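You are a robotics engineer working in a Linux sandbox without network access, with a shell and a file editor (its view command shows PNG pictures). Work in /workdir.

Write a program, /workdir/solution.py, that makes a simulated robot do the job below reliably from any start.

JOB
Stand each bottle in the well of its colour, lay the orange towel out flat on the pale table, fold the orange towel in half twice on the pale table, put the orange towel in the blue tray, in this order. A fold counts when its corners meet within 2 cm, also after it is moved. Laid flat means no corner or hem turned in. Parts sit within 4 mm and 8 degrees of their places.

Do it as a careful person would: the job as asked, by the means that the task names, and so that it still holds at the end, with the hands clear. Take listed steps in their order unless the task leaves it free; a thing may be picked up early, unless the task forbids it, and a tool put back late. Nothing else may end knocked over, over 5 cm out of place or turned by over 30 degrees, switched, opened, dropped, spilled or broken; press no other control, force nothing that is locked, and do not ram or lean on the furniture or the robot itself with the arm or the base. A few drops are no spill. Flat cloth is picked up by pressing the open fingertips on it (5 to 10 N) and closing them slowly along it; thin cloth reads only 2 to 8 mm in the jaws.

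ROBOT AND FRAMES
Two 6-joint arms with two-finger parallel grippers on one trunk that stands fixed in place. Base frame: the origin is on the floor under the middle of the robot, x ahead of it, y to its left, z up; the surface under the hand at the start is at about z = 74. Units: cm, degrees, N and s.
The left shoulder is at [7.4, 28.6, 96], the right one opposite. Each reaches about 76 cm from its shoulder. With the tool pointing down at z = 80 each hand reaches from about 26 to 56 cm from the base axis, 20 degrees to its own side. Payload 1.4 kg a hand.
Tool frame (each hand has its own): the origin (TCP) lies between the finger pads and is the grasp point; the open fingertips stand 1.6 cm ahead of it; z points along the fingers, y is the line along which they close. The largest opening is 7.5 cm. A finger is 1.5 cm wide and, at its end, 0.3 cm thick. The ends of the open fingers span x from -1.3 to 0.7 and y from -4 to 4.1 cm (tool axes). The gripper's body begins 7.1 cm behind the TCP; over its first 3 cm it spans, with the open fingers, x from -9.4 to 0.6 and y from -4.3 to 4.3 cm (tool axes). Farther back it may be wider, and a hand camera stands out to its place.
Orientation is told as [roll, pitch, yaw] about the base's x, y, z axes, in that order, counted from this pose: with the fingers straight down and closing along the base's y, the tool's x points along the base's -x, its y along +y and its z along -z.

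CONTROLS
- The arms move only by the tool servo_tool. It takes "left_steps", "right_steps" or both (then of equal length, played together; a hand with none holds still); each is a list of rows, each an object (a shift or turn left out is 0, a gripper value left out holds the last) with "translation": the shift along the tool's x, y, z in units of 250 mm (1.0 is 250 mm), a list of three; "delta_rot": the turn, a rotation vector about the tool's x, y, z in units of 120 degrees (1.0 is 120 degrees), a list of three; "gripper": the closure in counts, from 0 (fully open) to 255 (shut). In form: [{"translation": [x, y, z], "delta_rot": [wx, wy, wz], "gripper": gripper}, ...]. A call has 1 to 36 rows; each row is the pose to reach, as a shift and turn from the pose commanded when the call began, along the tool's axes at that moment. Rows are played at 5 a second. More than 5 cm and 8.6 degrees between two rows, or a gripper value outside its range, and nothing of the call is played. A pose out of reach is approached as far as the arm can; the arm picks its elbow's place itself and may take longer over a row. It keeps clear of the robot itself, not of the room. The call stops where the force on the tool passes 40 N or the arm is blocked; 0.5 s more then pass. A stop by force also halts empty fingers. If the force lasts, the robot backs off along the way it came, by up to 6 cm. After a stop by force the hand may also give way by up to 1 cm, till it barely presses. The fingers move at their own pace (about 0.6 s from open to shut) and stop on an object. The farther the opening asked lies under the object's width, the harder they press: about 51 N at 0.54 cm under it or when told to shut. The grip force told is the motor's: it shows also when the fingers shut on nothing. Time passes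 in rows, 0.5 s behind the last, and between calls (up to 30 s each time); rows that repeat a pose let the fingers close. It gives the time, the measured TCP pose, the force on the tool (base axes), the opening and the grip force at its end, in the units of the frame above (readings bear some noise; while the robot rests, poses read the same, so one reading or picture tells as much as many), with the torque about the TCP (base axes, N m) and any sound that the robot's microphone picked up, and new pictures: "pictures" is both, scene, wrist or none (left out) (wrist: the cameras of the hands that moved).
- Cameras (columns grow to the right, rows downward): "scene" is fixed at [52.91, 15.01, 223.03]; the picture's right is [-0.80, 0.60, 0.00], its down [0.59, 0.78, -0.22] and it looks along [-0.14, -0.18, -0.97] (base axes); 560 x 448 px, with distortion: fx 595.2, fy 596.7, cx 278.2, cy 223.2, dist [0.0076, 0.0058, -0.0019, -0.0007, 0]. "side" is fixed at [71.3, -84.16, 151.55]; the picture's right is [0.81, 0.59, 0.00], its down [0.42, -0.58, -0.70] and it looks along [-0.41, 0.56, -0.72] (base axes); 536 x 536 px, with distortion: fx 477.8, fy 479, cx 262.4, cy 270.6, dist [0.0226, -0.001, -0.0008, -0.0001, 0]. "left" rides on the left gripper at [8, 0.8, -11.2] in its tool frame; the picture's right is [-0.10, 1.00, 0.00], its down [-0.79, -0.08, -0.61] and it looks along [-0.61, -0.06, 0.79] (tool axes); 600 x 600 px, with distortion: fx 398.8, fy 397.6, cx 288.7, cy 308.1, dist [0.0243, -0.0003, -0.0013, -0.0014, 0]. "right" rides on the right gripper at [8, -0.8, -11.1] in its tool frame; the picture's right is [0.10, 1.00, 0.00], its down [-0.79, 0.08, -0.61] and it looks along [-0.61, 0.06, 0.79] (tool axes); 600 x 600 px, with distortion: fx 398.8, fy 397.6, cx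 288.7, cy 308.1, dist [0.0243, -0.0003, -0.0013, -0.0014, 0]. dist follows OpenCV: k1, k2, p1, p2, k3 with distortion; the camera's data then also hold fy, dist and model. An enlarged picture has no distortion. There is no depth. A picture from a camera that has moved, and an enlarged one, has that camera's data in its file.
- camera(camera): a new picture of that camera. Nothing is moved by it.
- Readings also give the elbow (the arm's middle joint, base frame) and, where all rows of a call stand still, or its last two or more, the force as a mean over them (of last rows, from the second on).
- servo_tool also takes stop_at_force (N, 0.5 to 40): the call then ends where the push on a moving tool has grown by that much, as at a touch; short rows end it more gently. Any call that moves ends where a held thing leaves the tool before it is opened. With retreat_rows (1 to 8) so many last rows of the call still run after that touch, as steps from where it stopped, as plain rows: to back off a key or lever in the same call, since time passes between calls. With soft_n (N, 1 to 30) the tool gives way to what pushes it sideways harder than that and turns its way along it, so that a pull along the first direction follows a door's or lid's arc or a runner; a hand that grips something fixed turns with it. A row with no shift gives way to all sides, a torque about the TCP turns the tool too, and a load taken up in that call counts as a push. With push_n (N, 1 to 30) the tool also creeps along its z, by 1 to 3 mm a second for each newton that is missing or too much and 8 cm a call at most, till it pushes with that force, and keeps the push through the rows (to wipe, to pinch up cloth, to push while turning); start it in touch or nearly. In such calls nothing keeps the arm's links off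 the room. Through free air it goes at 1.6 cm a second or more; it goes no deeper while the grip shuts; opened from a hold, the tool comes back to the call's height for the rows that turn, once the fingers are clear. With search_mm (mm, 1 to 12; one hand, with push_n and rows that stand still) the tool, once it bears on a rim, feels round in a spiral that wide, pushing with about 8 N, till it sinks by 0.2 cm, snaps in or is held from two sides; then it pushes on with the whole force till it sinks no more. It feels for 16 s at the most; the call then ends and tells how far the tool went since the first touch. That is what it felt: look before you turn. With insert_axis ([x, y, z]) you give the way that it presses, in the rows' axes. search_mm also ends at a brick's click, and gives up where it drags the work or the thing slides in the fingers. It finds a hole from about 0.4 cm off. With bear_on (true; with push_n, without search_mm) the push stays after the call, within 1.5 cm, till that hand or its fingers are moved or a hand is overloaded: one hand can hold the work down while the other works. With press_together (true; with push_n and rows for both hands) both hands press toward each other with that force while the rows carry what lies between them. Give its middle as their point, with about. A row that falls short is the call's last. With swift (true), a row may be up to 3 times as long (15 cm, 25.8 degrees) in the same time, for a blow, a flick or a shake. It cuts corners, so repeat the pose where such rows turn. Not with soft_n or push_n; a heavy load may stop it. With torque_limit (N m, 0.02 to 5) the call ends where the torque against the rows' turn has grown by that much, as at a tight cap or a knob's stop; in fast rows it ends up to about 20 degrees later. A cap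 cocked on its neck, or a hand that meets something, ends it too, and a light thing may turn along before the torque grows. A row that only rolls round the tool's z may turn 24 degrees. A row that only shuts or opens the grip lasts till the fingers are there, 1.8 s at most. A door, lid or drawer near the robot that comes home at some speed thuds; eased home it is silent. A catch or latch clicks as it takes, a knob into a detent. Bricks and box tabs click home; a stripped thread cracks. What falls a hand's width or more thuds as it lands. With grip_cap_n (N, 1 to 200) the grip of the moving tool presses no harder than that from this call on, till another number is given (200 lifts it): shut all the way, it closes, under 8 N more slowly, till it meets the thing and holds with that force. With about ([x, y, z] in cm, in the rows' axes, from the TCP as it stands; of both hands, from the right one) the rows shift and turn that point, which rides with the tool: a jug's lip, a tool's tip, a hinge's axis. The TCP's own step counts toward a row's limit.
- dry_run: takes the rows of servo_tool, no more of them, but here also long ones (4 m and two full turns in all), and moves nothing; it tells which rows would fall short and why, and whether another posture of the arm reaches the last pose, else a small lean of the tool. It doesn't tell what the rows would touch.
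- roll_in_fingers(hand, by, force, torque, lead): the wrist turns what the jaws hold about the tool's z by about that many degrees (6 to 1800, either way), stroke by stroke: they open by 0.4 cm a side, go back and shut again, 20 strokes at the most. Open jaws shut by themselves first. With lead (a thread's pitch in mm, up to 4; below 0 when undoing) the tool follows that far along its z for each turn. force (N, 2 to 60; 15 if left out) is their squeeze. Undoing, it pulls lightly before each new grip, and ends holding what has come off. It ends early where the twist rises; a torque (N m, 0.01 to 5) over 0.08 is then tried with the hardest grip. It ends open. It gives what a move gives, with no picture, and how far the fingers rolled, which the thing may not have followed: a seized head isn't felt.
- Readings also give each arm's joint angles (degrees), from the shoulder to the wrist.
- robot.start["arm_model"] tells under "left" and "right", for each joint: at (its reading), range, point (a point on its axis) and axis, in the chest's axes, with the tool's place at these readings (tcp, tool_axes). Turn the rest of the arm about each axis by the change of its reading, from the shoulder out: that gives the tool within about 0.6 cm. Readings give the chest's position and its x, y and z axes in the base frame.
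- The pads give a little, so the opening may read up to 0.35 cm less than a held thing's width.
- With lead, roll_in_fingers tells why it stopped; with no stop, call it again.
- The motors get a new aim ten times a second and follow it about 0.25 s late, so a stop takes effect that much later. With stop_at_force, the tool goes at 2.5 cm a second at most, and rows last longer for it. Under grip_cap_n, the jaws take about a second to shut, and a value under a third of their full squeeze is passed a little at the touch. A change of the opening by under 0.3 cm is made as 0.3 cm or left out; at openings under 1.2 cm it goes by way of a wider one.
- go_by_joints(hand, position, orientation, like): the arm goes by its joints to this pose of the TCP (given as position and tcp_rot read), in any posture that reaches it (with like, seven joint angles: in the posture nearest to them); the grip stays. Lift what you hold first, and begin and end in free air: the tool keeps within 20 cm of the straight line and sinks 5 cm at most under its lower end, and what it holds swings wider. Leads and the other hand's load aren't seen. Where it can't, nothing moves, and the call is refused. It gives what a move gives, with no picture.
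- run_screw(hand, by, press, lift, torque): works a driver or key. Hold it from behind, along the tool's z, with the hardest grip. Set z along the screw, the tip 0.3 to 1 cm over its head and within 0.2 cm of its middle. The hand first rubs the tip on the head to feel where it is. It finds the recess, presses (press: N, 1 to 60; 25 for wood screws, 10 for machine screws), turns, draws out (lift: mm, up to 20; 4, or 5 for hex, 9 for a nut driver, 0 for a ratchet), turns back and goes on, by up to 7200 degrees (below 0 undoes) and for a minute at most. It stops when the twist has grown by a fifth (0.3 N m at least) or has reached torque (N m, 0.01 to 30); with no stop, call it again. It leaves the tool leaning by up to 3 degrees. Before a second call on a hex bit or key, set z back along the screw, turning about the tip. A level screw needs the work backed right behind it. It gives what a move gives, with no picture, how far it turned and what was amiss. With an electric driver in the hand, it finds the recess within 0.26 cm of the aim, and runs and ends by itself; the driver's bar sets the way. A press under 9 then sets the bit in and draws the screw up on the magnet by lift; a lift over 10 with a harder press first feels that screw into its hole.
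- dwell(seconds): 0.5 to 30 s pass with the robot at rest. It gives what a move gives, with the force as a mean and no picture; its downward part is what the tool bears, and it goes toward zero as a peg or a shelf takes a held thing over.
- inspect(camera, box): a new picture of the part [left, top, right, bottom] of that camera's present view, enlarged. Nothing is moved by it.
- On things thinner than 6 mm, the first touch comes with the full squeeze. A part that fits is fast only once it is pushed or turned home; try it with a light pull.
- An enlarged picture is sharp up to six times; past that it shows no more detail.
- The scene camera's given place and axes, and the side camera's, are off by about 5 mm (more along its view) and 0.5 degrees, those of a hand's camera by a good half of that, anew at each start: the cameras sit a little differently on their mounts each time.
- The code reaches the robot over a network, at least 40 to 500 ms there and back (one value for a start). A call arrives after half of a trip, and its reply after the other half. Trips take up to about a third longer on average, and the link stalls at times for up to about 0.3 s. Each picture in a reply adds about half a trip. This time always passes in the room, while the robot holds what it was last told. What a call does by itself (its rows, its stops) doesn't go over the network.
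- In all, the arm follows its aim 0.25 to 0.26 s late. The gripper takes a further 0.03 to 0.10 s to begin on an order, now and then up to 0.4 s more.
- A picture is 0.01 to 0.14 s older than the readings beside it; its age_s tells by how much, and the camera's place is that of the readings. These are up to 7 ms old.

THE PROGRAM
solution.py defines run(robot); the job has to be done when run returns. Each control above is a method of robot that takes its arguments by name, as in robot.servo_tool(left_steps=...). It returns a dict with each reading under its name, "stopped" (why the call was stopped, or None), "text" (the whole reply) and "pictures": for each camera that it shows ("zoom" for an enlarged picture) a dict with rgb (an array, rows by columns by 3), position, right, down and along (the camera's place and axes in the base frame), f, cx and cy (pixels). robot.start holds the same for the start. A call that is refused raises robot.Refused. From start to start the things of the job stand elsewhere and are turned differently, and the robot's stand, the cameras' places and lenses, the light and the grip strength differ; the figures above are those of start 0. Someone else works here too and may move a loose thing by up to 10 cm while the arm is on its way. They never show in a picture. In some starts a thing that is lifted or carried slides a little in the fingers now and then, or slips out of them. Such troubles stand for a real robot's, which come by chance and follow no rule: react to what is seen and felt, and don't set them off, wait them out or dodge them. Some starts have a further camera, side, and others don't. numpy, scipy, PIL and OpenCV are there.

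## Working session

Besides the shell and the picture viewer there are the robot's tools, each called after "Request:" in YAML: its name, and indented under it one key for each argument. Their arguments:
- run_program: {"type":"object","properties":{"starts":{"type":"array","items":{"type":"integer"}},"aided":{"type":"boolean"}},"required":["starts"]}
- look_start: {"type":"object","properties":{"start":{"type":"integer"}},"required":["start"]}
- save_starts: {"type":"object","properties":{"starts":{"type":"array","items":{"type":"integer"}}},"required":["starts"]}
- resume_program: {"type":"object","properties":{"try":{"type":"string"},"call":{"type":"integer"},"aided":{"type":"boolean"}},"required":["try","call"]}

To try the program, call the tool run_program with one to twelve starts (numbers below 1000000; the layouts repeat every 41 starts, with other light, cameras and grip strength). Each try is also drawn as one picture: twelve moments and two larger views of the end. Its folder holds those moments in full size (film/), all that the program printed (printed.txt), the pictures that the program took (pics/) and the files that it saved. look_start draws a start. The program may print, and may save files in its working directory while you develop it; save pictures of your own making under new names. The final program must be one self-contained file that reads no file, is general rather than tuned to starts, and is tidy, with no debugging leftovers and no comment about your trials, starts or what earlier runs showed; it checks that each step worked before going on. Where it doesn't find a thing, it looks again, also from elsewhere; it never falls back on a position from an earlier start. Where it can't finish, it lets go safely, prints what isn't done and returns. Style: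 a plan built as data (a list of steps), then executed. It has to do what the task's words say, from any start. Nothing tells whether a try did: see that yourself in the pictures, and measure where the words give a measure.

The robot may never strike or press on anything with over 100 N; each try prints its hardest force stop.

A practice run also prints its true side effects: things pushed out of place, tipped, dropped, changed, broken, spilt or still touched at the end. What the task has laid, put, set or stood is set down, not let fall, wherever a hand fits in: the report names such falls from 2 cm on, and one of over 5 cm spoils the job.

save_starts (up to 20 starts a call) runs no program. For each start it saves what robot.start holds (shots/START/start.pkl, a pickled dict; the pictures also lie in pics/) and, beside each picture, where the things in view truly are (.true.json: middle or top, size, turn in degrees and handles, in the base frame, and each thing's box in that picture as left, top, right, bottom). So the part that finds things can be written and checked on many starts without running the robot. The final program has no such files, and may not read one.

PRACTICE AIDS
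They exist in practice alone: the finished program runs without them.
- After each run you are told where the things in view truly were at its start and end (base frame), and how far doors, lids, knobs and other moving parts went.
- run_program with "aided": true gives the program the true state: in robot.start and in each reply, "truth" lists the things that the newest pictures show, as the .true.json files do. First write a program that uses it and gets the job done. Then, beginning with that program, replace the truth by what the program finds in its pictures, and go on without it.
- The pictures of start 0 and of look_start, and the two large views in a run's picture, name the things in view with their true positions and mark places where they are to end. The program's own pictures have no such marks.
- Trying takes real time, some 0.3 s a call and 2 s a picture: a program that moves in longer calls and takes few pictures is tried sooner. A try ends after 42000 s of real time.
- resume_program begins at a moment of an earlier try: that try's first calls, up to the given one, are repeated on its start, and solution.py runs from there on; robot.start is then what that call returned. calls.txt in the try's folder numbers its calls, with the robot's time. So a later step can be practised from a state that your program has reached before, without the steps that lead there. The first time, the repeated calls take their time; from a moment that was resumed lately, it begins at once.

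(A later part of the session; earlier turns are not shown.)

Request:
run_program:
  starts: [1,10,2,13,3,9,11,6,4,12,5,7]
  aided: true

```text
start 1: the program ran to its end; ended at 704 s after 411 calls; force stops 0; side effects: none; picture: runs/080_start1/film.png
truly, at the start (base frame, cm): white bottle holder middle [42.2, 18.8, 76.3], turned 99.0 degrees; green treatment bottle middle [22.5, 14.3, 75.4], turned -95.0 degrees; blue treatment bottle middle [33.1, 31.7, 78.9], turned -95.0 degrees; yellow treatment bottle middle [32.4, 14.5, 78.9], turned 77.0 degrees; purple treatment bottle middle [23.4, 23.0, 75.4], turned -79.0 degrees; red treatment bottle middle [32.7, 26.5, 78.9], turned -95.0 degrees; orange towel middle [45.4, -12.2, 76.6], its own corners [[54.3, -11.2, 74.3], [49.4, -0.2, 74.3], [42.5, 0.2, 75.2], [36.4, -21.6, 74.3]], 23% lying open; pale table top [55.0, -29.2, 74.0], turned 90.0 degrees; towel tray top [41.8, -51.8, 74.4], turned -81.0 degrees; small project board middle [37.7, 20.8, 74.4], turned -95.0 degrees
truly, at the end (base frame, cm): white bottle holder middle [42.4, 18.8, 76.3], turned 98.0 degrees; green treatment bottle middle [43.8, 9.3, 79.4], turned -142.0 degrees; blue treatment bottle middle [43.0, 14.1, 79.4], turned -86.0 degrees; yellow treatment bottle middle [42.5, 18.8, 79.4], turned 99.0 degrees; purple treatment bottle middle [41.7, 23.5, 79.4], turned 9.0 degrees; red treatment bottle middle [41.1, 28.2, 79.4], turned -90.0 degrees; orange towel middle [40.4, -51.1, 75.6], its own corners [[54.0, -43.5, 75.3], [24.9, -47.8, 75.5], [24.9, -48.1, 74.7], [54.0, -43.1, 74.7]], 27% lying open; pale table top [55.0, -29.2, 74.0], turned 90.0 degrees; towel tray top [40.9, -51.8, 74.4], turned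 -83.0 degrees; small project board middle [37.7, 20.8, 74.4], turned -95.0 degrees; blue tray middle [40.9, -51.8, 75.7], turned -83.0 degrees
put the towel in the tray: the bottle holder is not in sight
The job is done.

start 10: the program ran to its end; ended at 603 s after 350 calls; force stops 1, the hardest at 47 N; side effects: none; picture: runs/080_start10/film.png
truly, at the start (base frame, cm): white bottle holder middle [45.3, 24.2, 76.3], turned -90.0 degrees; green treatment bottle middle [37.9, 16.4, 78.9], turned -61.0 degrees; blue treatment bottle middle [33.8, 26.9, 78.9], turned -10.0 degrees; yellow treatment bottle middle [26.3, 10.6, 75.5], turned 97.0 degrees; purple treatment bottle middle [26.3, 31.7, 75.4], turned -89.0 degrees; red treatment bottle middle [39.5, 25.5, 78.9], turned -164.0 degrees; orange towel middle [37.0, -18.4, 76.3], its own corners [[46.6, -17.7, 74.3], [39.5, -7.4, 74.3], [29.9, -6.1, 77.4], [27.7, -29.0, 74.5]], 30% lying open; pale table top [55.0, -29.2, 74.0], turned 90.0 degrees; towel tray top [43.9, -53.8, 74.4], turned -79.0 degrees; small project board middle [40.3, 24.2, 74.4], turned -90.0 degrees; blue tray middle [43.9, -53.8, 75.7], turned -79.0 degrees
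truly, at the end (base frame, cm): white bottle holder middle [45.3, 24.2, 76.3], turned -90.0 degrees; green treatment bottle middle [45.2, 33.6, 79.4], turned -31.0 degrees; blue treatment bottle middle [45.4, 29.0, 79.4], turned 4.0 degrees; yellow treatment bottle middle [45.2, 24.0, 79.4], turned 30.0 degrees; purple treatment bottle middle [45.4, 19.3, 79.4], turned -45.0 degrees; red treatment bottle middle [45.2, 14.4, 79.4], turned -149.0 degrees; orange towel middle [43.1, -53.4, 75.6], its own corners [[56.9, -46.2, 75.3], [27.9, -49.6, 75.7], [29.0, -50.2, 74.9], [56.8, -45.7, 74.7]], 27% lying open; pale table top [55.0, -29.2, 74.0], turned 90.0 degrees; towel tray top [43.5, -53.8, 74.4], turned -81.0 degrees; blue tray middle [43.5, -53.8, 75.7], turned -81.0 degrees; small project board middle [40.3, 24.2, 74.4], turned -90.0 degrees
stand each bottle in its well: the green bottle is not where it was
stand each bottle in its well: the purple bottle is not where it was
The job is done.

start 2: the program ran to its end; ended at 762 s after 627 calls; force stops 0; side effects: none; picture: runs/080_start2/film.png
truly, at the start (base frame, cm): white bottle holder middle [46.1, 17.3, 76.3], turned -96.0 degrees; green treatment bottle middle [37.7, 18.7, 78.9], turned -87.0 degrees; blue treatment bottle middle [24.8, 32.8, 75.4], turned -86.0 degrees; yellow treatment bottle middle [38.3, 9.1, 78.9], turned 84.0 degrees; purple treatment bottle middle [25.3, 23.3, 75.4], turned -92.0 degrees; red treatment bottle middle [44.6, 33.3, 78.9], turned -111.0 degrees; orange towel middle [39.8, -19.7, 76.1], its own corners [[49.2, -21.7, 74.3], [44.4, -11.1, 74.3], [38.6, -7.0, 76.5], [25.6, -27.2, 74.5]], 30% lying open; pale table top [55.0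, -29.2, 74.0], turned 90.0 degrees; towel tray top [39.4, -49.1, 74.4], turned -108.0 degrees; small project board middle [39.7, 21.2, 74.4], turned -86.0 degrees; blue tray middle [39.4, -49.1, 75.7], turned -108.0 degrees
truly, at the end (base frame, cm): white bottle holder middle [46.2, 17.3, 76.3], turned -95.0 degrees; green treatment bottle middle [47.1, 26.7, 79.4], turned -64.0 degrees; blue treatment bottle middle [46.8, 22.2, 79.4], turned 160.0 degrees; yellow treatment bottle middle [46.3, 17.3, 79.4], turned 107.0 degrees; purple treatment bottle middle [45.7, 12.4, 79.4], turned 174.0 degrees; red treatment bottle middle [45.3, 7.8, 79.4], turned -112.0 degrees; orange towel middle [50.8, -17.4, 75.1], its own corners [[53.7, -32.7, 74.3], [59.8, -4.4, 75.0], [60.0, -4.7, 75.7], [53.3, -32.8, 75.2]], 30% lying open; pale table top [55.0, -29.2, 74.0], turned 90.0 degrees; towel tray top [39.1, -48.5, 74.4], turned -110.0 degrees; blue tray middle [39.1, -48.5, 75.7], turned -110.0 degrees
ot in sight
stand each bottle in its well: the bottle holder is not in sight
stand each bottle in its well: the bottle holder is not in sight
stand each bottle in its well: the purple bottle is not in sight
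stand each bottle in its well: the bottle holder is not in sight
stand each bottle in its well: the bottle holder is not in sight
stand each bottle in its well: the bottle holder is not in sight
stand each bottle in its well: the yellow bottle is not in sight
stand each bottle in its well: the bottle holder is not in sight
stand each bottle in its well: the bottle holder is not in sight
stand each bottle in its well: the bottle holder is not in sight
stand each bottle in its well: the yellow bottle is not in sight
stand each bottle in its well: the bottle holder is not in sight
stand each bottle in its well: the bottle holder is not in sight
stand each bottle in its well: the bottle holder is not in sight
stand each bottle in its well: the blue bottle is not in sight
stand each bottle in its well: the bottle holder is not in sight
stand each bottle in its well: the bottle holder is not in sight
stand each bottle in its well: the bottle holder is not in sight
stand each bottle in its well: the blue bottle is not in sight
stand each bottle in its well: the bottle holder is not in sight
stand each bottle in its well: the bottle holder is not in sight
put the towel in the tray: the towel's corners are out of reach
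put the towel in the tray: the bottle holder is not in sight
stand each bottle in its well: the green bottle is not in sight
stand each bottle in its well: the bottle holder is not in sight
stand each bottle in its well: the bottle holder is not in sight
stand each bottle in its well: the bottle holder is not in sight
stand each bottle in its well: the green bottle is not in sight
stand each bottle in its well: the bottle holder is not in sight
stand each bottle in its well: the bottle holder is not in sight
stand each bottle in its well: the bottle holder is not in sight
put the towel in the tray: the towel's corners are out of reach
put the towel in the tray: the towel's corners are out of reach
put the towel in the tray: the towel's corners are out of reach
put the towel in the tray: the towel's corners are out of reach
put the towel in the tray: the towel's corners are out of reach
put the towel in the tray: the towel's corners are out of reach
put the towel in the tray: the towel's corners are out of reach
Not done: put the towel in the tray

start 13: the program ran to its end; ended at 615 s after 373 calls; force stops 0; side effects: none; picture: runs/080_start13/film.png
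truly, at the start (base frame, cm): white bottle holder middle [43.4, 20.4, 76.3], turned -91.0 degrees; green treatment bottle middle [34.6, 20.2, 78.9], turned -92.0 degrees; blue treatment bottle middle [24.7, 17.2, 75.4], turned 82.0 degrees; yellow treatment bottle middle [37.7, 25.5, 78.9], turned -84.0 degrees; purple treatment bottle middle [23.6, 27.2, 75.4], turned 89.0 degrees; red treatment bottle middle [29.8, 32.6, 78.9], turned 13.0 degrees; orange towel middle [43.4, -13.8, 76.3], its own corners [[53.1, -15.5, 74.3], [47.8, -4.5, 74.3], [40.6, -0.3, 75.6], [30.6, -23.1, 74.5]], 30% lying open; pale table top [55.0, -29.2, 74.0], turned 90.0 degrees; towel tray top [39.0, -45.3, 74.4], turned -96.0 degrees; small project board middle [38.4, 20.5, 74.4], turned -91.0 degrees; blue tray middle [39.0, -45.3, 75.7], turned -96.0 degrees
truly, at the end (base frame, cm): white bottle holder middle [43.4, 20.4, 76.3], turned -91.0 degrees; green treatment bottle middle [43.6, 29.9, 79.4], turned -63.0 degrees; blue treatment bottle middle [43.5, 25.2, 79.4], turned 85.0 degrees; yellow treatment bottle middle [43.3, 20.3, 79.4], turned -86.0 degrees; purple treatment bottle middle [43.3, 15.5, 79.4], turned 13.0 degrees; red treatment bottle middle [43.2, 10.7, 79.4], turned -32.0 degrees; orange towel middle [38.8, -44.1, 75.6], its own corners [[53.9, -41.7, 75.2], [25.5, -37.0, 75.7], [25.5, -38.0, 74.7], [53.8, -40.9, 74.7]], 26% lying open; pale table top [55.0, -29.2, 74.0], turned 90.0 degrees; towel tray top [38.4, -45.0, 74.4], turned -98.0 degrees; small project board middle [38.4, 20.5, 74.4], turned -91.0 degrees; blue tray middle [38.4, -45.0, 75.7], turned -98.0 degrees
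stand each bottle in its well: stopped in row 4 (left hand): the held thing left the tool; the commanded pose is now the measured one
stand each bottle in its well: stopped in row 4 (left hand): the held thing left the tool; the commanded pose is now the measured one
lay the towel out flat: the towel's corners are out of reach
The job is done.

start 3: the program ran to its end; ended at 905 s after 500 calls; force stops 0; side effects: towel tray was pushed out of place; picture: runs/080_start3/film.png
truly, at the start (base frame, cm): white bottle holder middle [40.6, 24.0, 76.3], turned -78.0 degrees; green treatment bottle middle [36.4, 7.2, 78.9], turned 128.0 degrees; blue treatment bottle middle [28.3, 33.6, 75.4], turned -8.0 degrees; yellow treatment bottle middle [28.9, 14.8, 78.9], turned 100.0 degrees; purple treatment bottle middle [42.7, 7.7, 78.9], turned 132.0 degrees; red treatment bottle middle [30.5, 21.4, 78.9], turned -98.0 degrees; orange towel middle [38.9, -24.3, 76.2], its own corners [[48.3, -25.7, 74.3], [42.6, -15.4, 74.3], [36.8, -11.0, 74.3], [25.9, -32.5, 74.5]], 29% lying open; pale table top [55.0, -34.3, 74.0], turned 90.0 degrees; towel tray top [47.6, -54.4, 74.4], turned -116.0 degrees; small project board middle [35.2, 15.5, 74.4], turned -98.0 degrees; blue tray middle [47.6, -54.4, 75.7], turned -116.0 degrees
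truly, at the end (base frame, cm): white bottle holder middle [40.6, 24.0, 76.3], turned -79.0 degrees; green treatment bottle middle [38.8, 33.6, 79.4], turned 172.0 degrees; blue treatment bottle middle [39.8, 28.6, 79.4], turned -79.0 degrees; yellow treatment bottle middle [40.6, 23.9, 79.4], turned 131.0 degrees; purple treatment bottle middle [41.6, 19.2, 79.4], turned 146.0 degrees; red treatment bottle middle [42.4, 14.6, 79.4], turned -49.0 degrees; orange towel middle [49.7, -16.6, 75.2], its own corners [[52.5, -32.5, 74.8], [58.0, -3.4, 75.5], [57.5, -2.9, 74.3], [52.9, -32.1, 74.3]], 28% lying open; pale table top [55.0, -34.3, 74.0], turned 90.0 degrees; towel tray top [27.9, -16.8, 74.4], turned 173.0 degrees; blue tray middle [27.9, -16.8, 75.7], turned 173.0 degrees; small project board middle [35.1, 15.5, 74.4], turned -98.0 degrees
stand each bottle in its well: stopped in row 3 (left hand): the held thing left the tool; the commanded pose is now the measured one
stand each bottle in its well: stopped in row 4 (left hand): the held thing left the tool; the commanded pose is now the measured one
lay the towel out flat: the left hand holds no cloth
lay the towel out flat: the left hand holds no cloth
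lay the towel out flat: the left hand holds no cloth
capped

start 9: the program ran to its end; ended at 766 s after 390 calls; force stops 0; side effects: none; picture: runs/080_start9/film.png
truly, at the start (base frame, cm): white bottle holder middle [39.9, 16.7, 76.3], turned -88.0 degrees; green treatment bottle middle [29.6, 11.1, 78.9], turned -88.0 degrees; blue treatment bottle middle [25.7, 20.1, 78.9], turned -21.0 degrees; yellow treatment bottle middle [30.8, 3.9, 78.9], turned 156.0 degrees; purple treatment bottle middle [31.0, 19.9, 78.9], turned 99.0 degrees; red treatment bottle middle [20.6, 8.6, 75.4], turned 91.0 degrees; orange towel middle [32.2, -23.2, 76.2], its own corners [[41.1, -23.7, 74.3], [34.7, -13.2, 74.3], [26.4, -10.9, 77.2], [22.1, -33.0, 74.3]], 29% lying open; pale table top [50.0, -34.3, 74.0], turned 90.0 degrees; towel tray top [37.1, -58.0, 74.4], turned -65.0 degrees; small project board middle [34.9, 16.5, 74.4], turned -88.0 degrees; blue tray middle [37.1, -58.0, 75.7], turned -65.0 degrees
truly, at the end (base frame, cm): white bottle holder middle [39.9, 16.7, 76.3], turned -88.0 degrees; green treatment bottle middle [39.7, 26.2, 79.4], turned -55.0 degrees; blue treatment bottle middle [39.8, 21.5, 79.4], turned -4.0 degrees; yellow treatment bottle middle [39.9, 16.6, 79.4], turned -127.0 degrees; purple treatment bottle middle [40.0, 11.8, 79.4], turned 101.0 degrees; red treatment bottle middle [50.8, 27.5, 75.5], turned -3.0 degrees; orange towel middle [49.7, -16.7, 74.6], its own corners [[55.5, -32.6, 74.6], [55.0, -4.6, 77.0], [30.6, -0.1, 74.3], [28.7, -29.6, 74.5]], 77% lying open; pale table top [50.0, -34.3, 74.0], turned 90.0 degrees; towel tray top [37.1, -58.0, 74.4], turned -65.0 degrees; blue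 tray middle [37.1, -58.0, 75.7], turned -65.0 degrees; small project board middle [34.9, 16.5, 74.4], turned -88.0 degrees
stand each bottle in its well: stopped in row 4 (left hand): the held thing left the tool; the commanded pose is now the measured one
stand each bottle in its well: the left hand missed the red bottle
stand each bottle in its well: the left hand missed the red bottle
stand each bottle in its well: the left hand missed the red bottle
stand each bottle in its well: the left hand missed the red bottle
stand each bottle in its well: the left hand missed the red bottle
stand each bottle in its well: the left hand missed the red bottle
stand each bottle in its well: the left hand missed the red bottle
stand each bottle in its well: the left hand missed the red bottle
stand each bottle in its well: the left hand missed the red bottle
stand each bottle in its well: the left hand missed the red bottle
stand each bottle in its well: the left hand missed the red bottle
stand each bottle in its well: the left hand missed the red bottle
stand each bottle in its well: the left hand missed the red bottle
stand each bottle in its well: the left hand missed the red bottle
stand each bottle in its well: the left hand missed the red bottle
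stand each bottle in its well: the left hand missed the red bottle
stand each bottle in its well: the left hand missed the red bottle
stand each bottle in its well: the left hand missed the red bottle
stand each bottle in its well: the left hand missed the red bottle
stand each bottle in its well: the left hand missed the red bottle
stand each bottle in its well: the left hand missed the red bottle
stand each bottle in its well: the left hand missed the red bottle
stand each bottle in its well: the left hand missed the red bottle
stand each bottle in its well: the left hand missed the red bottle
stand each bottle in its well: the left hand missed the red bottle
capped

start 11: the program ran to its end; ended at 474 s after 281 calls; force stops 0; side effects: none; picture: runs/080_start11/film.png
truly, at the start (base frame, cm): white bottle holder middle [42.6, 19.4, 76.3], turned -87.0 degrees; green treatment bottle middle [28.9, 15.6, 78.9], turned -141.0 degrees; blue treatment bottle middle [31.6, 30.8, 78.9], turned 25.0 degrees; yellow treatment bottle middle [32.7, 8.4, 78.9], turned -87.0 degrees; purple treatment bottle middle [36.7, 17.8, 78.9], turned 15.0 degrees; red treatment bottle middle [30.2, 23.9, 78.9], turned 21.0 degrees; orange towel middle [38.7, -17.5, 76.5], its own corners [[47.2, -16.7, 74.3], [39.1, -7.1, 74.3], [38.0, -8.1, 76.3], [30.3, -28.1, 74.3]], 23% lying open; pale table top [55.0, -29.2, 74.0], turned 90.0 degrees; towel tray top [48.2, -51.1, 74.4], turned -78.0 degrees; small project board middle [37.6, 19.1, 74.4], turned -87.0 degrees
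truly, at the end (base frame, cm): white bottle holder middle [42.6, 19.4, 76.3], turned -87.0 degrees; green treatment bottle middle [42.3, 28.9, 79.4], turned -108.0 degrees; blue treatment bottle middle [42.3, 24.1, 79.4], turned 18.0 degrees; yellow treatment bottle middle [42.5, 19.2, 79.4], turned -38.0 degrees; purple treatment bottle middle [42.7, 14.4, 79.4], turned 79.0 degrees; red treatment bottle middle [43.3, 9.9, 79.4], turned -4.0 degrees; orange towel middle [47.2, -50.5, 75.6], its own corners [[60.5, -43.0, 75.3], [31.8, -47.4, 75.3], [31.8, -47.6, 74.7], [60.1, -42.2, 74.7]], 28% lying open; pale table top [55.0, -29.2, 74.0], turned 90.0 degrees; towel tray top [46.9, -51.4, 74.4], turned -80.0 degrees; small project board middle [37.6, 19.1, 74.4], turned -87.0 degrees
stand each bottle in its well: stopped in row 3 (left hand): the held thing left the tool; the commanded pose is now the measured one
put the towel in the tray: the bottle holder is not in sight
The job is done.

start 6: the program ran to its end; ended at 700 s after 377 calls; force stops 0; side effects: drip towel is still touched; picture: runs/080_start6/film.png
truly, at the start (base frame, cm): white bottle holder middle [46.3, 24.2, 76.3], turned 96.0 degrees; green treatment bottle middle [36.6, 36.8, 78.9], turned 87.0 degrees; blue treatment bottle middle [36.1, 49.4, 75.5], turned 172.0 degrees; yellow treatment bottle middle [35.8, 21.3, 78.9], turned -87.0 degrees; purple treatment bottle middle [44.2, 42.6, 78.9], turned 178.0 degrees; red treatment bottle middle [37.2, 43.8, 78.9], turned -112.0 degrees; orange towel middle [46.3, -8.6, 76.3], its own corners [[55.5, -7.9, 74.3], [47.2, 1.2, 74.3], [38.4, 1.6, 78.1], [38.9, -21.4, 74.4]], 27% lying open; pale table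 top [55.0, -19.2, 74.0], turned 90.0 degrees; towel tray top [45.7, -39.9, 74.4], turned -110.0 degrees; small project board middle [40.7, 32.0, 74.4], turned -87.0 degrees; blue tray middle [45.7, -39.9, 75.7], turned -110.0 degrees
truly, at the end (base frame, cm): white bottle holder middle [46.3, 24.2, 76.3], turned 96.0 degrees; green treatment bottle middle [47.3, 14.7, 79.4], turned 65.0 degrees; blue treatment bottle middle [46.6, 19.3, 79.4], turned -144.0 degrees; yellow treatment bottle middle [46.3, 24.3, 79.4], turned -80.0 degrees; purple treatment bottle middle [45.6, 28.9, 79.4], turned 125.0 degrees; red treatment bottle middle [45.4, 33.8, 79.4], turned -120.0 degrees; orange towel middle [58.9, -19.3, 76.1], its own corners [[59.0, -1.2, 74.8], [59.0, -21.2, 81.8], [48.7, -23.1, 76.7], [54.1, -31.8, 75.2]], 26% lying open; pale table top [55.0, -19.2, 74.0], turned 90.0 degrees; towel tray top [45.9, -44.8, 74.4], turned -112.0 degrees; blue tray middle [45.9, -44.8, 75.7], turned -112.0 degrees; small project board middle [40.7, 32.0, 74.4], turned -87.0 degrees
stand each bottle in its well: no grip takes the red bottle to its well
capped

start 4: the program ran to its end; ended at 556 s after 339 calls; force stops 0; side effects: none; picture: runs/080_start4/film.png
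truly, at the start (base frame, cm): white bottle holder middle [44.4, 22.1, 76.3], turned -88.0 degrees; green treatment bottle middle [30.7, 33.8, 78.9], turned -176.0 degrees; blue treatment bottle middle [37.3, 33.7, 78.9], turned 178.0 degrees; yellow treatment bottle middle [25.8, 12.1, 75.4], turned -90.0 degrees; purple treatment bottle middle [25.0, 21.0, 75.4], turned -89.0 degrees; red treatment bottle middle [38.7, 18.8, 78.9], turned 2.0 degrees; orange towel middle [48.8, -18.5, 76.2], its own corners [[57.8, -18.0, 74.3], [49.9, -8.6, 74.3], [44.1, -5.4, 75.5], [37.6, -28.9, 74.5]], 30% lying open; pale table top [55.0, -29.2, 74.0], turned 90.0 degrees; towel tray top [39.5, -53.4, 74.4], turned -112.0 degrees; small project board middle [39.4, 22.0, 74.4], turned -88.0 degrees
truly, at the end (base frame, cm): white bottle holder middle [44.4, 22.1, 76.3], turned -88.0 degrees; green treatment bottle middle [44.2, 31.5, 79.4], turned -176.0 degrees; blue treatment bottle middle [44.2, 27.0, 79.4], turned 164.0 degrees; yellow treatment bottle middle [44.2, 22.1, 79.4], turned 107.0 degrees; purple treatment bottle middle [44.5, 17.4, 79.4], turned 156.0 degrees; red treatment bottle middle [44.5, 12.4, 79.4], turned 33.0 degrees; orange towel middle [39.1, -51.1, 75.5], its own corners [[54.4, -52.7, 75.2], [28.1, -40.2, 75.5], [27.9, -40.3, 74.7], [54.4, -51.1, 74.7]], 29% lying open; pale table top [55.0, -29.2, 74.0], turned 90.0 degrees; towel tray top [38.8, -52.4, 74.4], turned -114.0 degrees; blue tray middle [38.8, -52.4, 75.7], turned -114.0 degrees; small project board middle [39.4, 21.9, 74.4], turned -88.0 degrees
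stand each bottle in its well: no grip takes the blue bottle to its well
put the towel in the tray: the bottle holder is not in sight
The job is done.

start 12: the program ran to its end; ended at 755 s after 381 calls; force stops 0; side effects: towel tray was pushed out of place; drip towel is still touched; picture: runs/080_start12/film.png
truly, at the start (base frame, cm): white bottle holder middle [44.7, 19.0, 76.3], turned -92.0 degrees; green treatment bottle middle [34.0, 14.2, 78.9], turned -92.0 degrees; blue treatment bottle middle [35.8, 36.8, 75.4], turned -174.0 degrees; yellow treatment bottle middle [33.8, 9.0, 78.9], turned -92.0 degrees; purple treatment bottle middle [34.2, 19.4, 78.9], turned -92.0 degrees; red treatment bottle middle [25.9, 32.1, 75.4], turned -93.0 degrees; orange towel middle [43.6, -19.0, 76.2], its own corners [[52.9, -18.7, 74.3], [46.9, -7.7, 74.3], [40.5, -5.7, 74.7], [32.1, -26.5, 74.5]], 29% lying open; pale table top [55.0, -29.2, 74.0], turned 90.0 degrees; towel tray top [37.3, -43.7, 74.4], turned -111.0 degrees; blue tray middle [37.3, -43.7, 75.7], turned -111.0 degrees; small project board middle [39.7, 19.2, 74.4], turned -92.0 degrees
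truly, at the end (base frame, cm): white bottle holder middle [44.7, 19.0, 76.3], turned -92.0 degrees; green treatment bottle middle [45.0, 28.4, 79.4], turned -65.0 degrees; blue treatment bottle middle [44.8, 23.7, 79.4], turned 162.0 degrees; yellow treatment bottle middle [44.9, 19.0, 79.4], turned 25.0 degrees; purple treatment bottle middle [44.7, 14.1, 79.4], turned -80.0 degrees; red treatment bottle middle [44.4, 9.5, 79.4], turned 161.0 degrees; orange towel middle [52.5, -15.8, 75.4], its own corners [[53.3, -31.0, 74.3], [60.8, -2.4, 74.3], [60.8, -3.5, 75.2], [52.1, -31.5, 74.5]], 26% lying open; pale table top [55.0, -29.2, 74.0], turned 90.0 degrees; towel tray top [35.5, -49.2, 74.4], turned -111.0 degrees; small project board middle [39.7, 19.2, 74.4], turned -92.0 degrees
stand each bottle in its well: the red bottle is not where it was
lay the towel out flat: no tip of the towel is in reach
capped

start 5: the program ran to its end; ended at 701 s after 391 calls; force stops 0; side effects: none; picture: runs/080_start5/film.png
truly, at the start (base frame, cm): white bottle holder middle [46.7, 17.2, 76.3], turned 84.0 degrees; green treatment bottle middle [37.3, 15.7, 78.9], turned -4.0 degrees; blue treatment bottle middle [29.0, 34.2, 78.9], turned 99.0 degrees; yellow treatment bottle middle [23.8, 18.9, 75.4], turned 87.0 degrees; purple treatment bottle middle [32.3, 5.8, 75.4], turned 1.0 degrees; red treatment bottle middle [22.9, 27.0, 75.4], turned -88.0 degrees; orange towel middle [43.9, -14.3, 76.3], its own corners [[53.4, -16.0, 74.3], [47.9, -5.4, 74.3], [41.7, -1.5, 74.3], [32.6, -25.2, 74.4]], 29% lying open; pale table top [55.0, -29.2, 74.0], turned 90.0 degrees; towel tray top [40.7, -42.1, 74.4], turned -84.0 degrees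; small project board middle [38.2, 22.9, 74.4], turned -89.0 degrees; blue tray middle [40.7, -42.1, 75.7], turned -84.0 degrees
truly, at the end (base frame, cm): white bottle holder middle [46.7, 17.2, 76.3], turned 84.0 degrees; green treatment bottle middle [45.7, 7.5, 79.4], turned -11.0 degrees; blue treatment bottle middle [46.2, 12.5, 79.4], turned 63.0 degrees; yellow treatment bottle middle [46.8, 17.1, 79.4], turned 51.0 degrees; purple treatment bottle middle [47.1, 21.9, 79.4], turned -66.0 degrees; red treatment bottle middle [47.8, 26.6, 79.4], turned -157.0 degrees; orange towel middle [39.7, -41.0, 75.6], its own corners [[54.0, -35.7, 75.2], [24.8, -35.8, 75.5], [25.6, -37.1, 74.7], [53.7, -35.1, 74.7]], 27% lying open; pale table top [55.0, -29.2, 74.0], turned 90.0 degrees; towel tray top [40.2, -41.7, 74.4], turned -86.0 degrees; small project board middle [38.2, 22.9, 74.4], turned -89.0 degrees; blue tray middle [40.2, -41.7, 75.7], turned -86.0 degrees
The job is done.

start 7: the program ran to its end; ended at 753 s after 394 calls; force stops 0; side effects: drip towel is still touched; picture: runs/080_start7/film.png
truly, at the start (base frame, cm): white bottle holder middle [42.7, 35.1, 76.3], turned -106.0 degrees; green treatment bottle middle [45.7, 15.0, 78.9], turned -13.0 degrees; blue treatment bottle middle [23.2, 35.1, 75.4], turned -89.0 degrees; yellow treatment bottle middle [23.2, 19.1, 75.4], turned 93.0 degrees; purple treatment bottle middle [34.3, 10.3, 78.9], turned -41.0 degrees; red treatment bottle middle [32.0, 28.0, 78.9], turned -87.0 degrees; orange towel middle [42.6, -12.8, 76.1], its own corners [[52.1, -14.5, 74.3], [46.8, -3.7, 74.3], [40.5, 0.1, 76.6], [30.2, -21.7, 74.5]], 30% lying open; pale table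 top [55.0, -29.2, 74.0], turned 90.0 degrees; towel tray top [38.4, -48.6, 74.4], turned -89.0 degrees; small project board middle [37.8, 23.1, 74.4], turned -87.0 degrees; blue tray middle [38.4, -48.6, 75.7], turned -89.0 degrees
truly, at the end (base frame, cm): white bottle holder middle [42.8, 35.3, 76.3], turned -107.0 degrees; green treatment bottle middle [45.5, 44.6, 79.4], turned 30.0 degrees; blue treatment bottle middle [44.2, 39.7, 79.4], turned -122.0 degrees; yellow treatment bottle middle [42.9, 35.2, 79.4], turned -17.0 degrees; purple treatment bottle middle [41.4, 30.5, 79.4], turned -14.0 degrees; red treatment bottle middle [40.1, 26.0, 79.4], turned -91.0 degrees; orange towel middle [38.2, -11.8, 75.7], its own corners [[46.3, -2.7, 75.0], [21.9, -15.7, 74.3], [22.1, -8.1, 74.8], [48.0, -13.3, 74.4]], 29% lying open; pale table top [55.0, -29.2, 74.0], turned 90.0 degrees; towel tray top [37.1, -48.1, 74.4], turned -90.0 degrees; blue tray middle [37.1, -48.1, 75.7], turned -90.0 degrees; small project board middle [37.8, 23.4, 74.4], turned -88.0 degrees
capped
```

```bash
cd /workdir && cp -r src src_bak080 && wc -l src/*.py && ls -d runs/080* 2>/dev/null | head; ls; python3 dev/p2.py 080
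```

```text
     1 src/all.py
    54 src/cyc.py
    79 src/dbg.py
    22 src/e1.py
    22 src/e2.py
    26 src/e3.py
    74 src/lib0.py
   105 src/old_p6.py
   518 src/p1_base.py
   197 src/p2_reach.py
   150 src/p3_calibrate.py
   313 src/p4_see.py
   344 src/p5_bottles.py
   138 src/p6_towel_see.py
   204 src/p7_cloth.py
   702 src/p8_towel.py
   100 src/p9_job.py
    23 src/pat.py
     7 src/pv.py
    13 src/res.py
    57 src/t1.py
    14 src/t10.py
    11 src/t11.py
    23 src/t12.py
    29 src/t13.py
     5 src/t14.py
     9 src/t15.py
    19 src/t16.py
     7 src/t17.py
     5 src/t18.py
     5 src/t19.py
    27 src/t2.py
    30 src/t20.py
    26 src/t21.py
    42 src/t22.py
    40 src/t23.py
    38 src/t24.py
    21 src/t25.py
    19 src/t26.py
    19 src/t27.py
    22 src/t28.py
     5 src/t29.py
    40 src/t3.py
    15 src/t30.py
    42 src/t4.py
    40 src/t5.py
    35 src/t6.py
    37 src/t7.py
    19 src/t8.py
    15 src/t9.py
     2 src/tb.py
    29 src/tcommon.py
    18 src/te.py
    30 src/tfold.py
    51 src/tl.py
     6 src/tp.py
     2 src/tt.py
     2 src/tv.py
     2 src/tw.py
     7 src/var.py
  3957 total
runs/080_start1
runs/080_start10
runs/080_start11
runs/080_start12
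runs/080_start13
runs/080_start2
runs/080_start3
runs/080_start4
runs/080_start5
runs/080_start6
dev
pics
runs
shots
solution.py
src
src_bak050
src_bak055
src_bak056
src_bak058
src_bak059
src_bak060
src_bak061
src_bak062
src_bak063
src_bak066
src_bak068
src_bak069
src_bak070
src_bak071
src_bak072
src_bak074
src_bak076
src_bak077
src_bak078
src_bak079
src_bak080
start0
viz
080_start1
  352 table  L [ 0.2 -0.4] [ 0.0  0.0] w 11.2 gap 0.4 | R [ 0.0 -0.5] [ 0.0  0.0] w 11.3 gap 0.5 | len 29.8 28.9 29.8 top 3.2
  391 table  L [ 0.3 -0.1] [ 0.3 -0.1] w 11.5 gap 0.3 | R [-0.4 -0.0] [ 0.0  0.0] w 11.2 gap 0.4 | len 29.5 29.3 29.3 top 3.7
  410 tray   L [ 0.3 -0.0] [ 0.3 -0.0] w 11.6 gap 0.3 | R [-0.4 -0.1] [ 0.0  0.0] w 11.4 gap 0.4 | len 29.5 29.4 29.5 top 3.6
080_start10
  279 table  L [ 0.7 -0.4] [ 0.7 -0.4] w 11.9 gap 0.8 | R [-0.3 -0.4] [ 0.0  0.0] w 11.3 gap 0.4 | len 29.2 28.4 28.8 top 3.4
  333 tray   L [ 0.8  1.0] [ 0.8  1.0] w 12.0 gap 1.3 | R [-0.5 -0.1] [ 0.0  0.0] w 11.2 gap 0.5 | len 28.2 29.1 29.2 top 3.7
  347 tray   L [ 0.8  1.0] [ 0.8  1.0] w 12.0 gap 1.3 | R [-0.5  0.0] [ 0.0  0.0] w 11.3 gap 0.5 | len 28.2 29.2 29.2 top 3.7
080_start11
  222 table  L [ 0.1 -0.1] [ 0.0  0.0] w 11.2 gap 0.1 | R [-0.7  0.4] [ 0.0  0.0] w 11.8 gap 0.8 | len 29.2 29.5 29.2 top 3.2
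  261 table  L [ 0.2  0.0] [ 0.2  0.0] w 11.4 gap 0.2 | R [-0.8  0.2] [ 0.0  0.0] w 11.9 gap 0.8 | len 28.7 28.9 28.7 top 3.7
  280 tray   L [ 0.2 -0.0] [ 0.2 -0.0] w 11.4 gap 0.2 | R [-0.9  0.3] [ 0.0  0.0] w 12.0 gap 0.9 | len 28.8 29.0 28.8 top 3.6
080_start12
  373 table  L [ 0.2 -1.0] [ 0.0  0.0] w 11.2 gap 1.0 | R [-1.0  0.8] [ 1.3 -0.6] w 12.4 gap 2.7 | len 29.7 29.6 29.1 top 3.3
080_start13
  315 table  L [ 0.1 -1.1] [ 0.0  0.0] w 11.4 gap 1.1 | R [-0.6  0.6] [ 0.9 -0.3] w 12.2 gap 1.7 | len 29.2 28.7 28.9 top 3.3
  354 table  L [ 0.9  0.2] [ 0.9  0.2] w 11.3 gap 0.9 | R [-0.7  0.2] [ 0.5 -0.3] w 11.6 gap 1.3 | len 28.3 28.6 28.1 top 3.7
  370 tray   L [ 1.0  0.1] [ 1.0  0.1] w 11.4 gap 1.0 | R [-0.8  0.2] [ 0.5 -0.3] w 11.6 gap 1.3 | len 28.4 28.8 28.3 top 3.6
080_start2
  327 table  L [ 0.3 -0.2] [ 0.0  0.0] w 12.0 gap 0.4 | R [-0.4  0.2] [ 0.0  0.0] w 12.1 gap 0.4 | len 28.9 28.9 28.9 top 3.1
080_start3
  467 table  L [ 0.6 -0.4] [ 0.6 -0.4] w 11.8 gap 0.7 | R [-0.3  0.5] [-0.3  0.5] w 10.8 gap 0.6 | len 29.6 29.6 29.6 top 3.7
080_start4
  279 table  L [ 0.2 -1.0] [ 0.0  0.0] w 11.1 gap 1.0 | R [-1.2  0.2] [ 0.0  0.0] w 11.4 gap 1.2 | len 29.5 28.7 29.5 top 3.2
  319 table  L [ 0.1 -0.1] [ 0.1 -0.1] w 11.4 gap 0.1 | R [-1.5  0.7] [ 0.0  0.0] w 11.6 gap 1.6 | len 28.6 29.2 28.5 top 3.8
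  338 tray   L [ 0.2 -0.1] [ 0.2 -0.1] w 11.7 gap 0.2 | R [-1.5  0.6] [ 0.0  0.0] w 11.9 gap 1.6 | len 28.6 29.1 28.5 top 3.7
080_start5
  332 table  L [ 0.0 -0.7] [ 0.0  0.0] w 12.0 gap 0.7 | R [-0.8 -0.3] [ 0.7 -0.5] w 11.8 gap 1.5 | len 29.4 28.5 28.9 top 3.5
  373 table  L [ 1.4  0.7] [ 1.4  0.7] w 11.7 gap 1.6 | R [-0.5  0.2] [ 0.7 -0.2] w 11.6 gap 1.3 | len 28.2 29.1 28.7 top 4.0
  388 tray   L [ 1.3  0.7] [ 1.3  0.7] w 12.0 gap 1.5 | R [-0.6  0.3] [ 0.5 -0.1] w 11.6 gap 1.2 | len 28.2 29.2 28.8 top 3.9
080_start6
  258 table  L [-0.1 -0.8] [ 0.0  0.0] w 12.1 gap 0.8 | R [-0.2  0.3] [-0.2  0.3] w 10.5 gap 0.4 | len 29.5 29.0 29.9 top 3.4
080_start7
  271 table  L [ 0.1  0.2] [ 0.1  0.2] w 10.2 gap 0.2 | R [ 0.0  0.1] [ 0.0  0.1] w 11.7 gap 0.1 | len 29.4 29.7 29.7 top 4.1
  359 table  L [ 0.5  0.4] [  3.4  28.9] w 13.6 gap 29.1 | R [ 0.8 -0.3] [-2.1 28.2] w 10.7 gap 28.7 | len 28.7 28.7 28.7 top 3.7
080_start9
```

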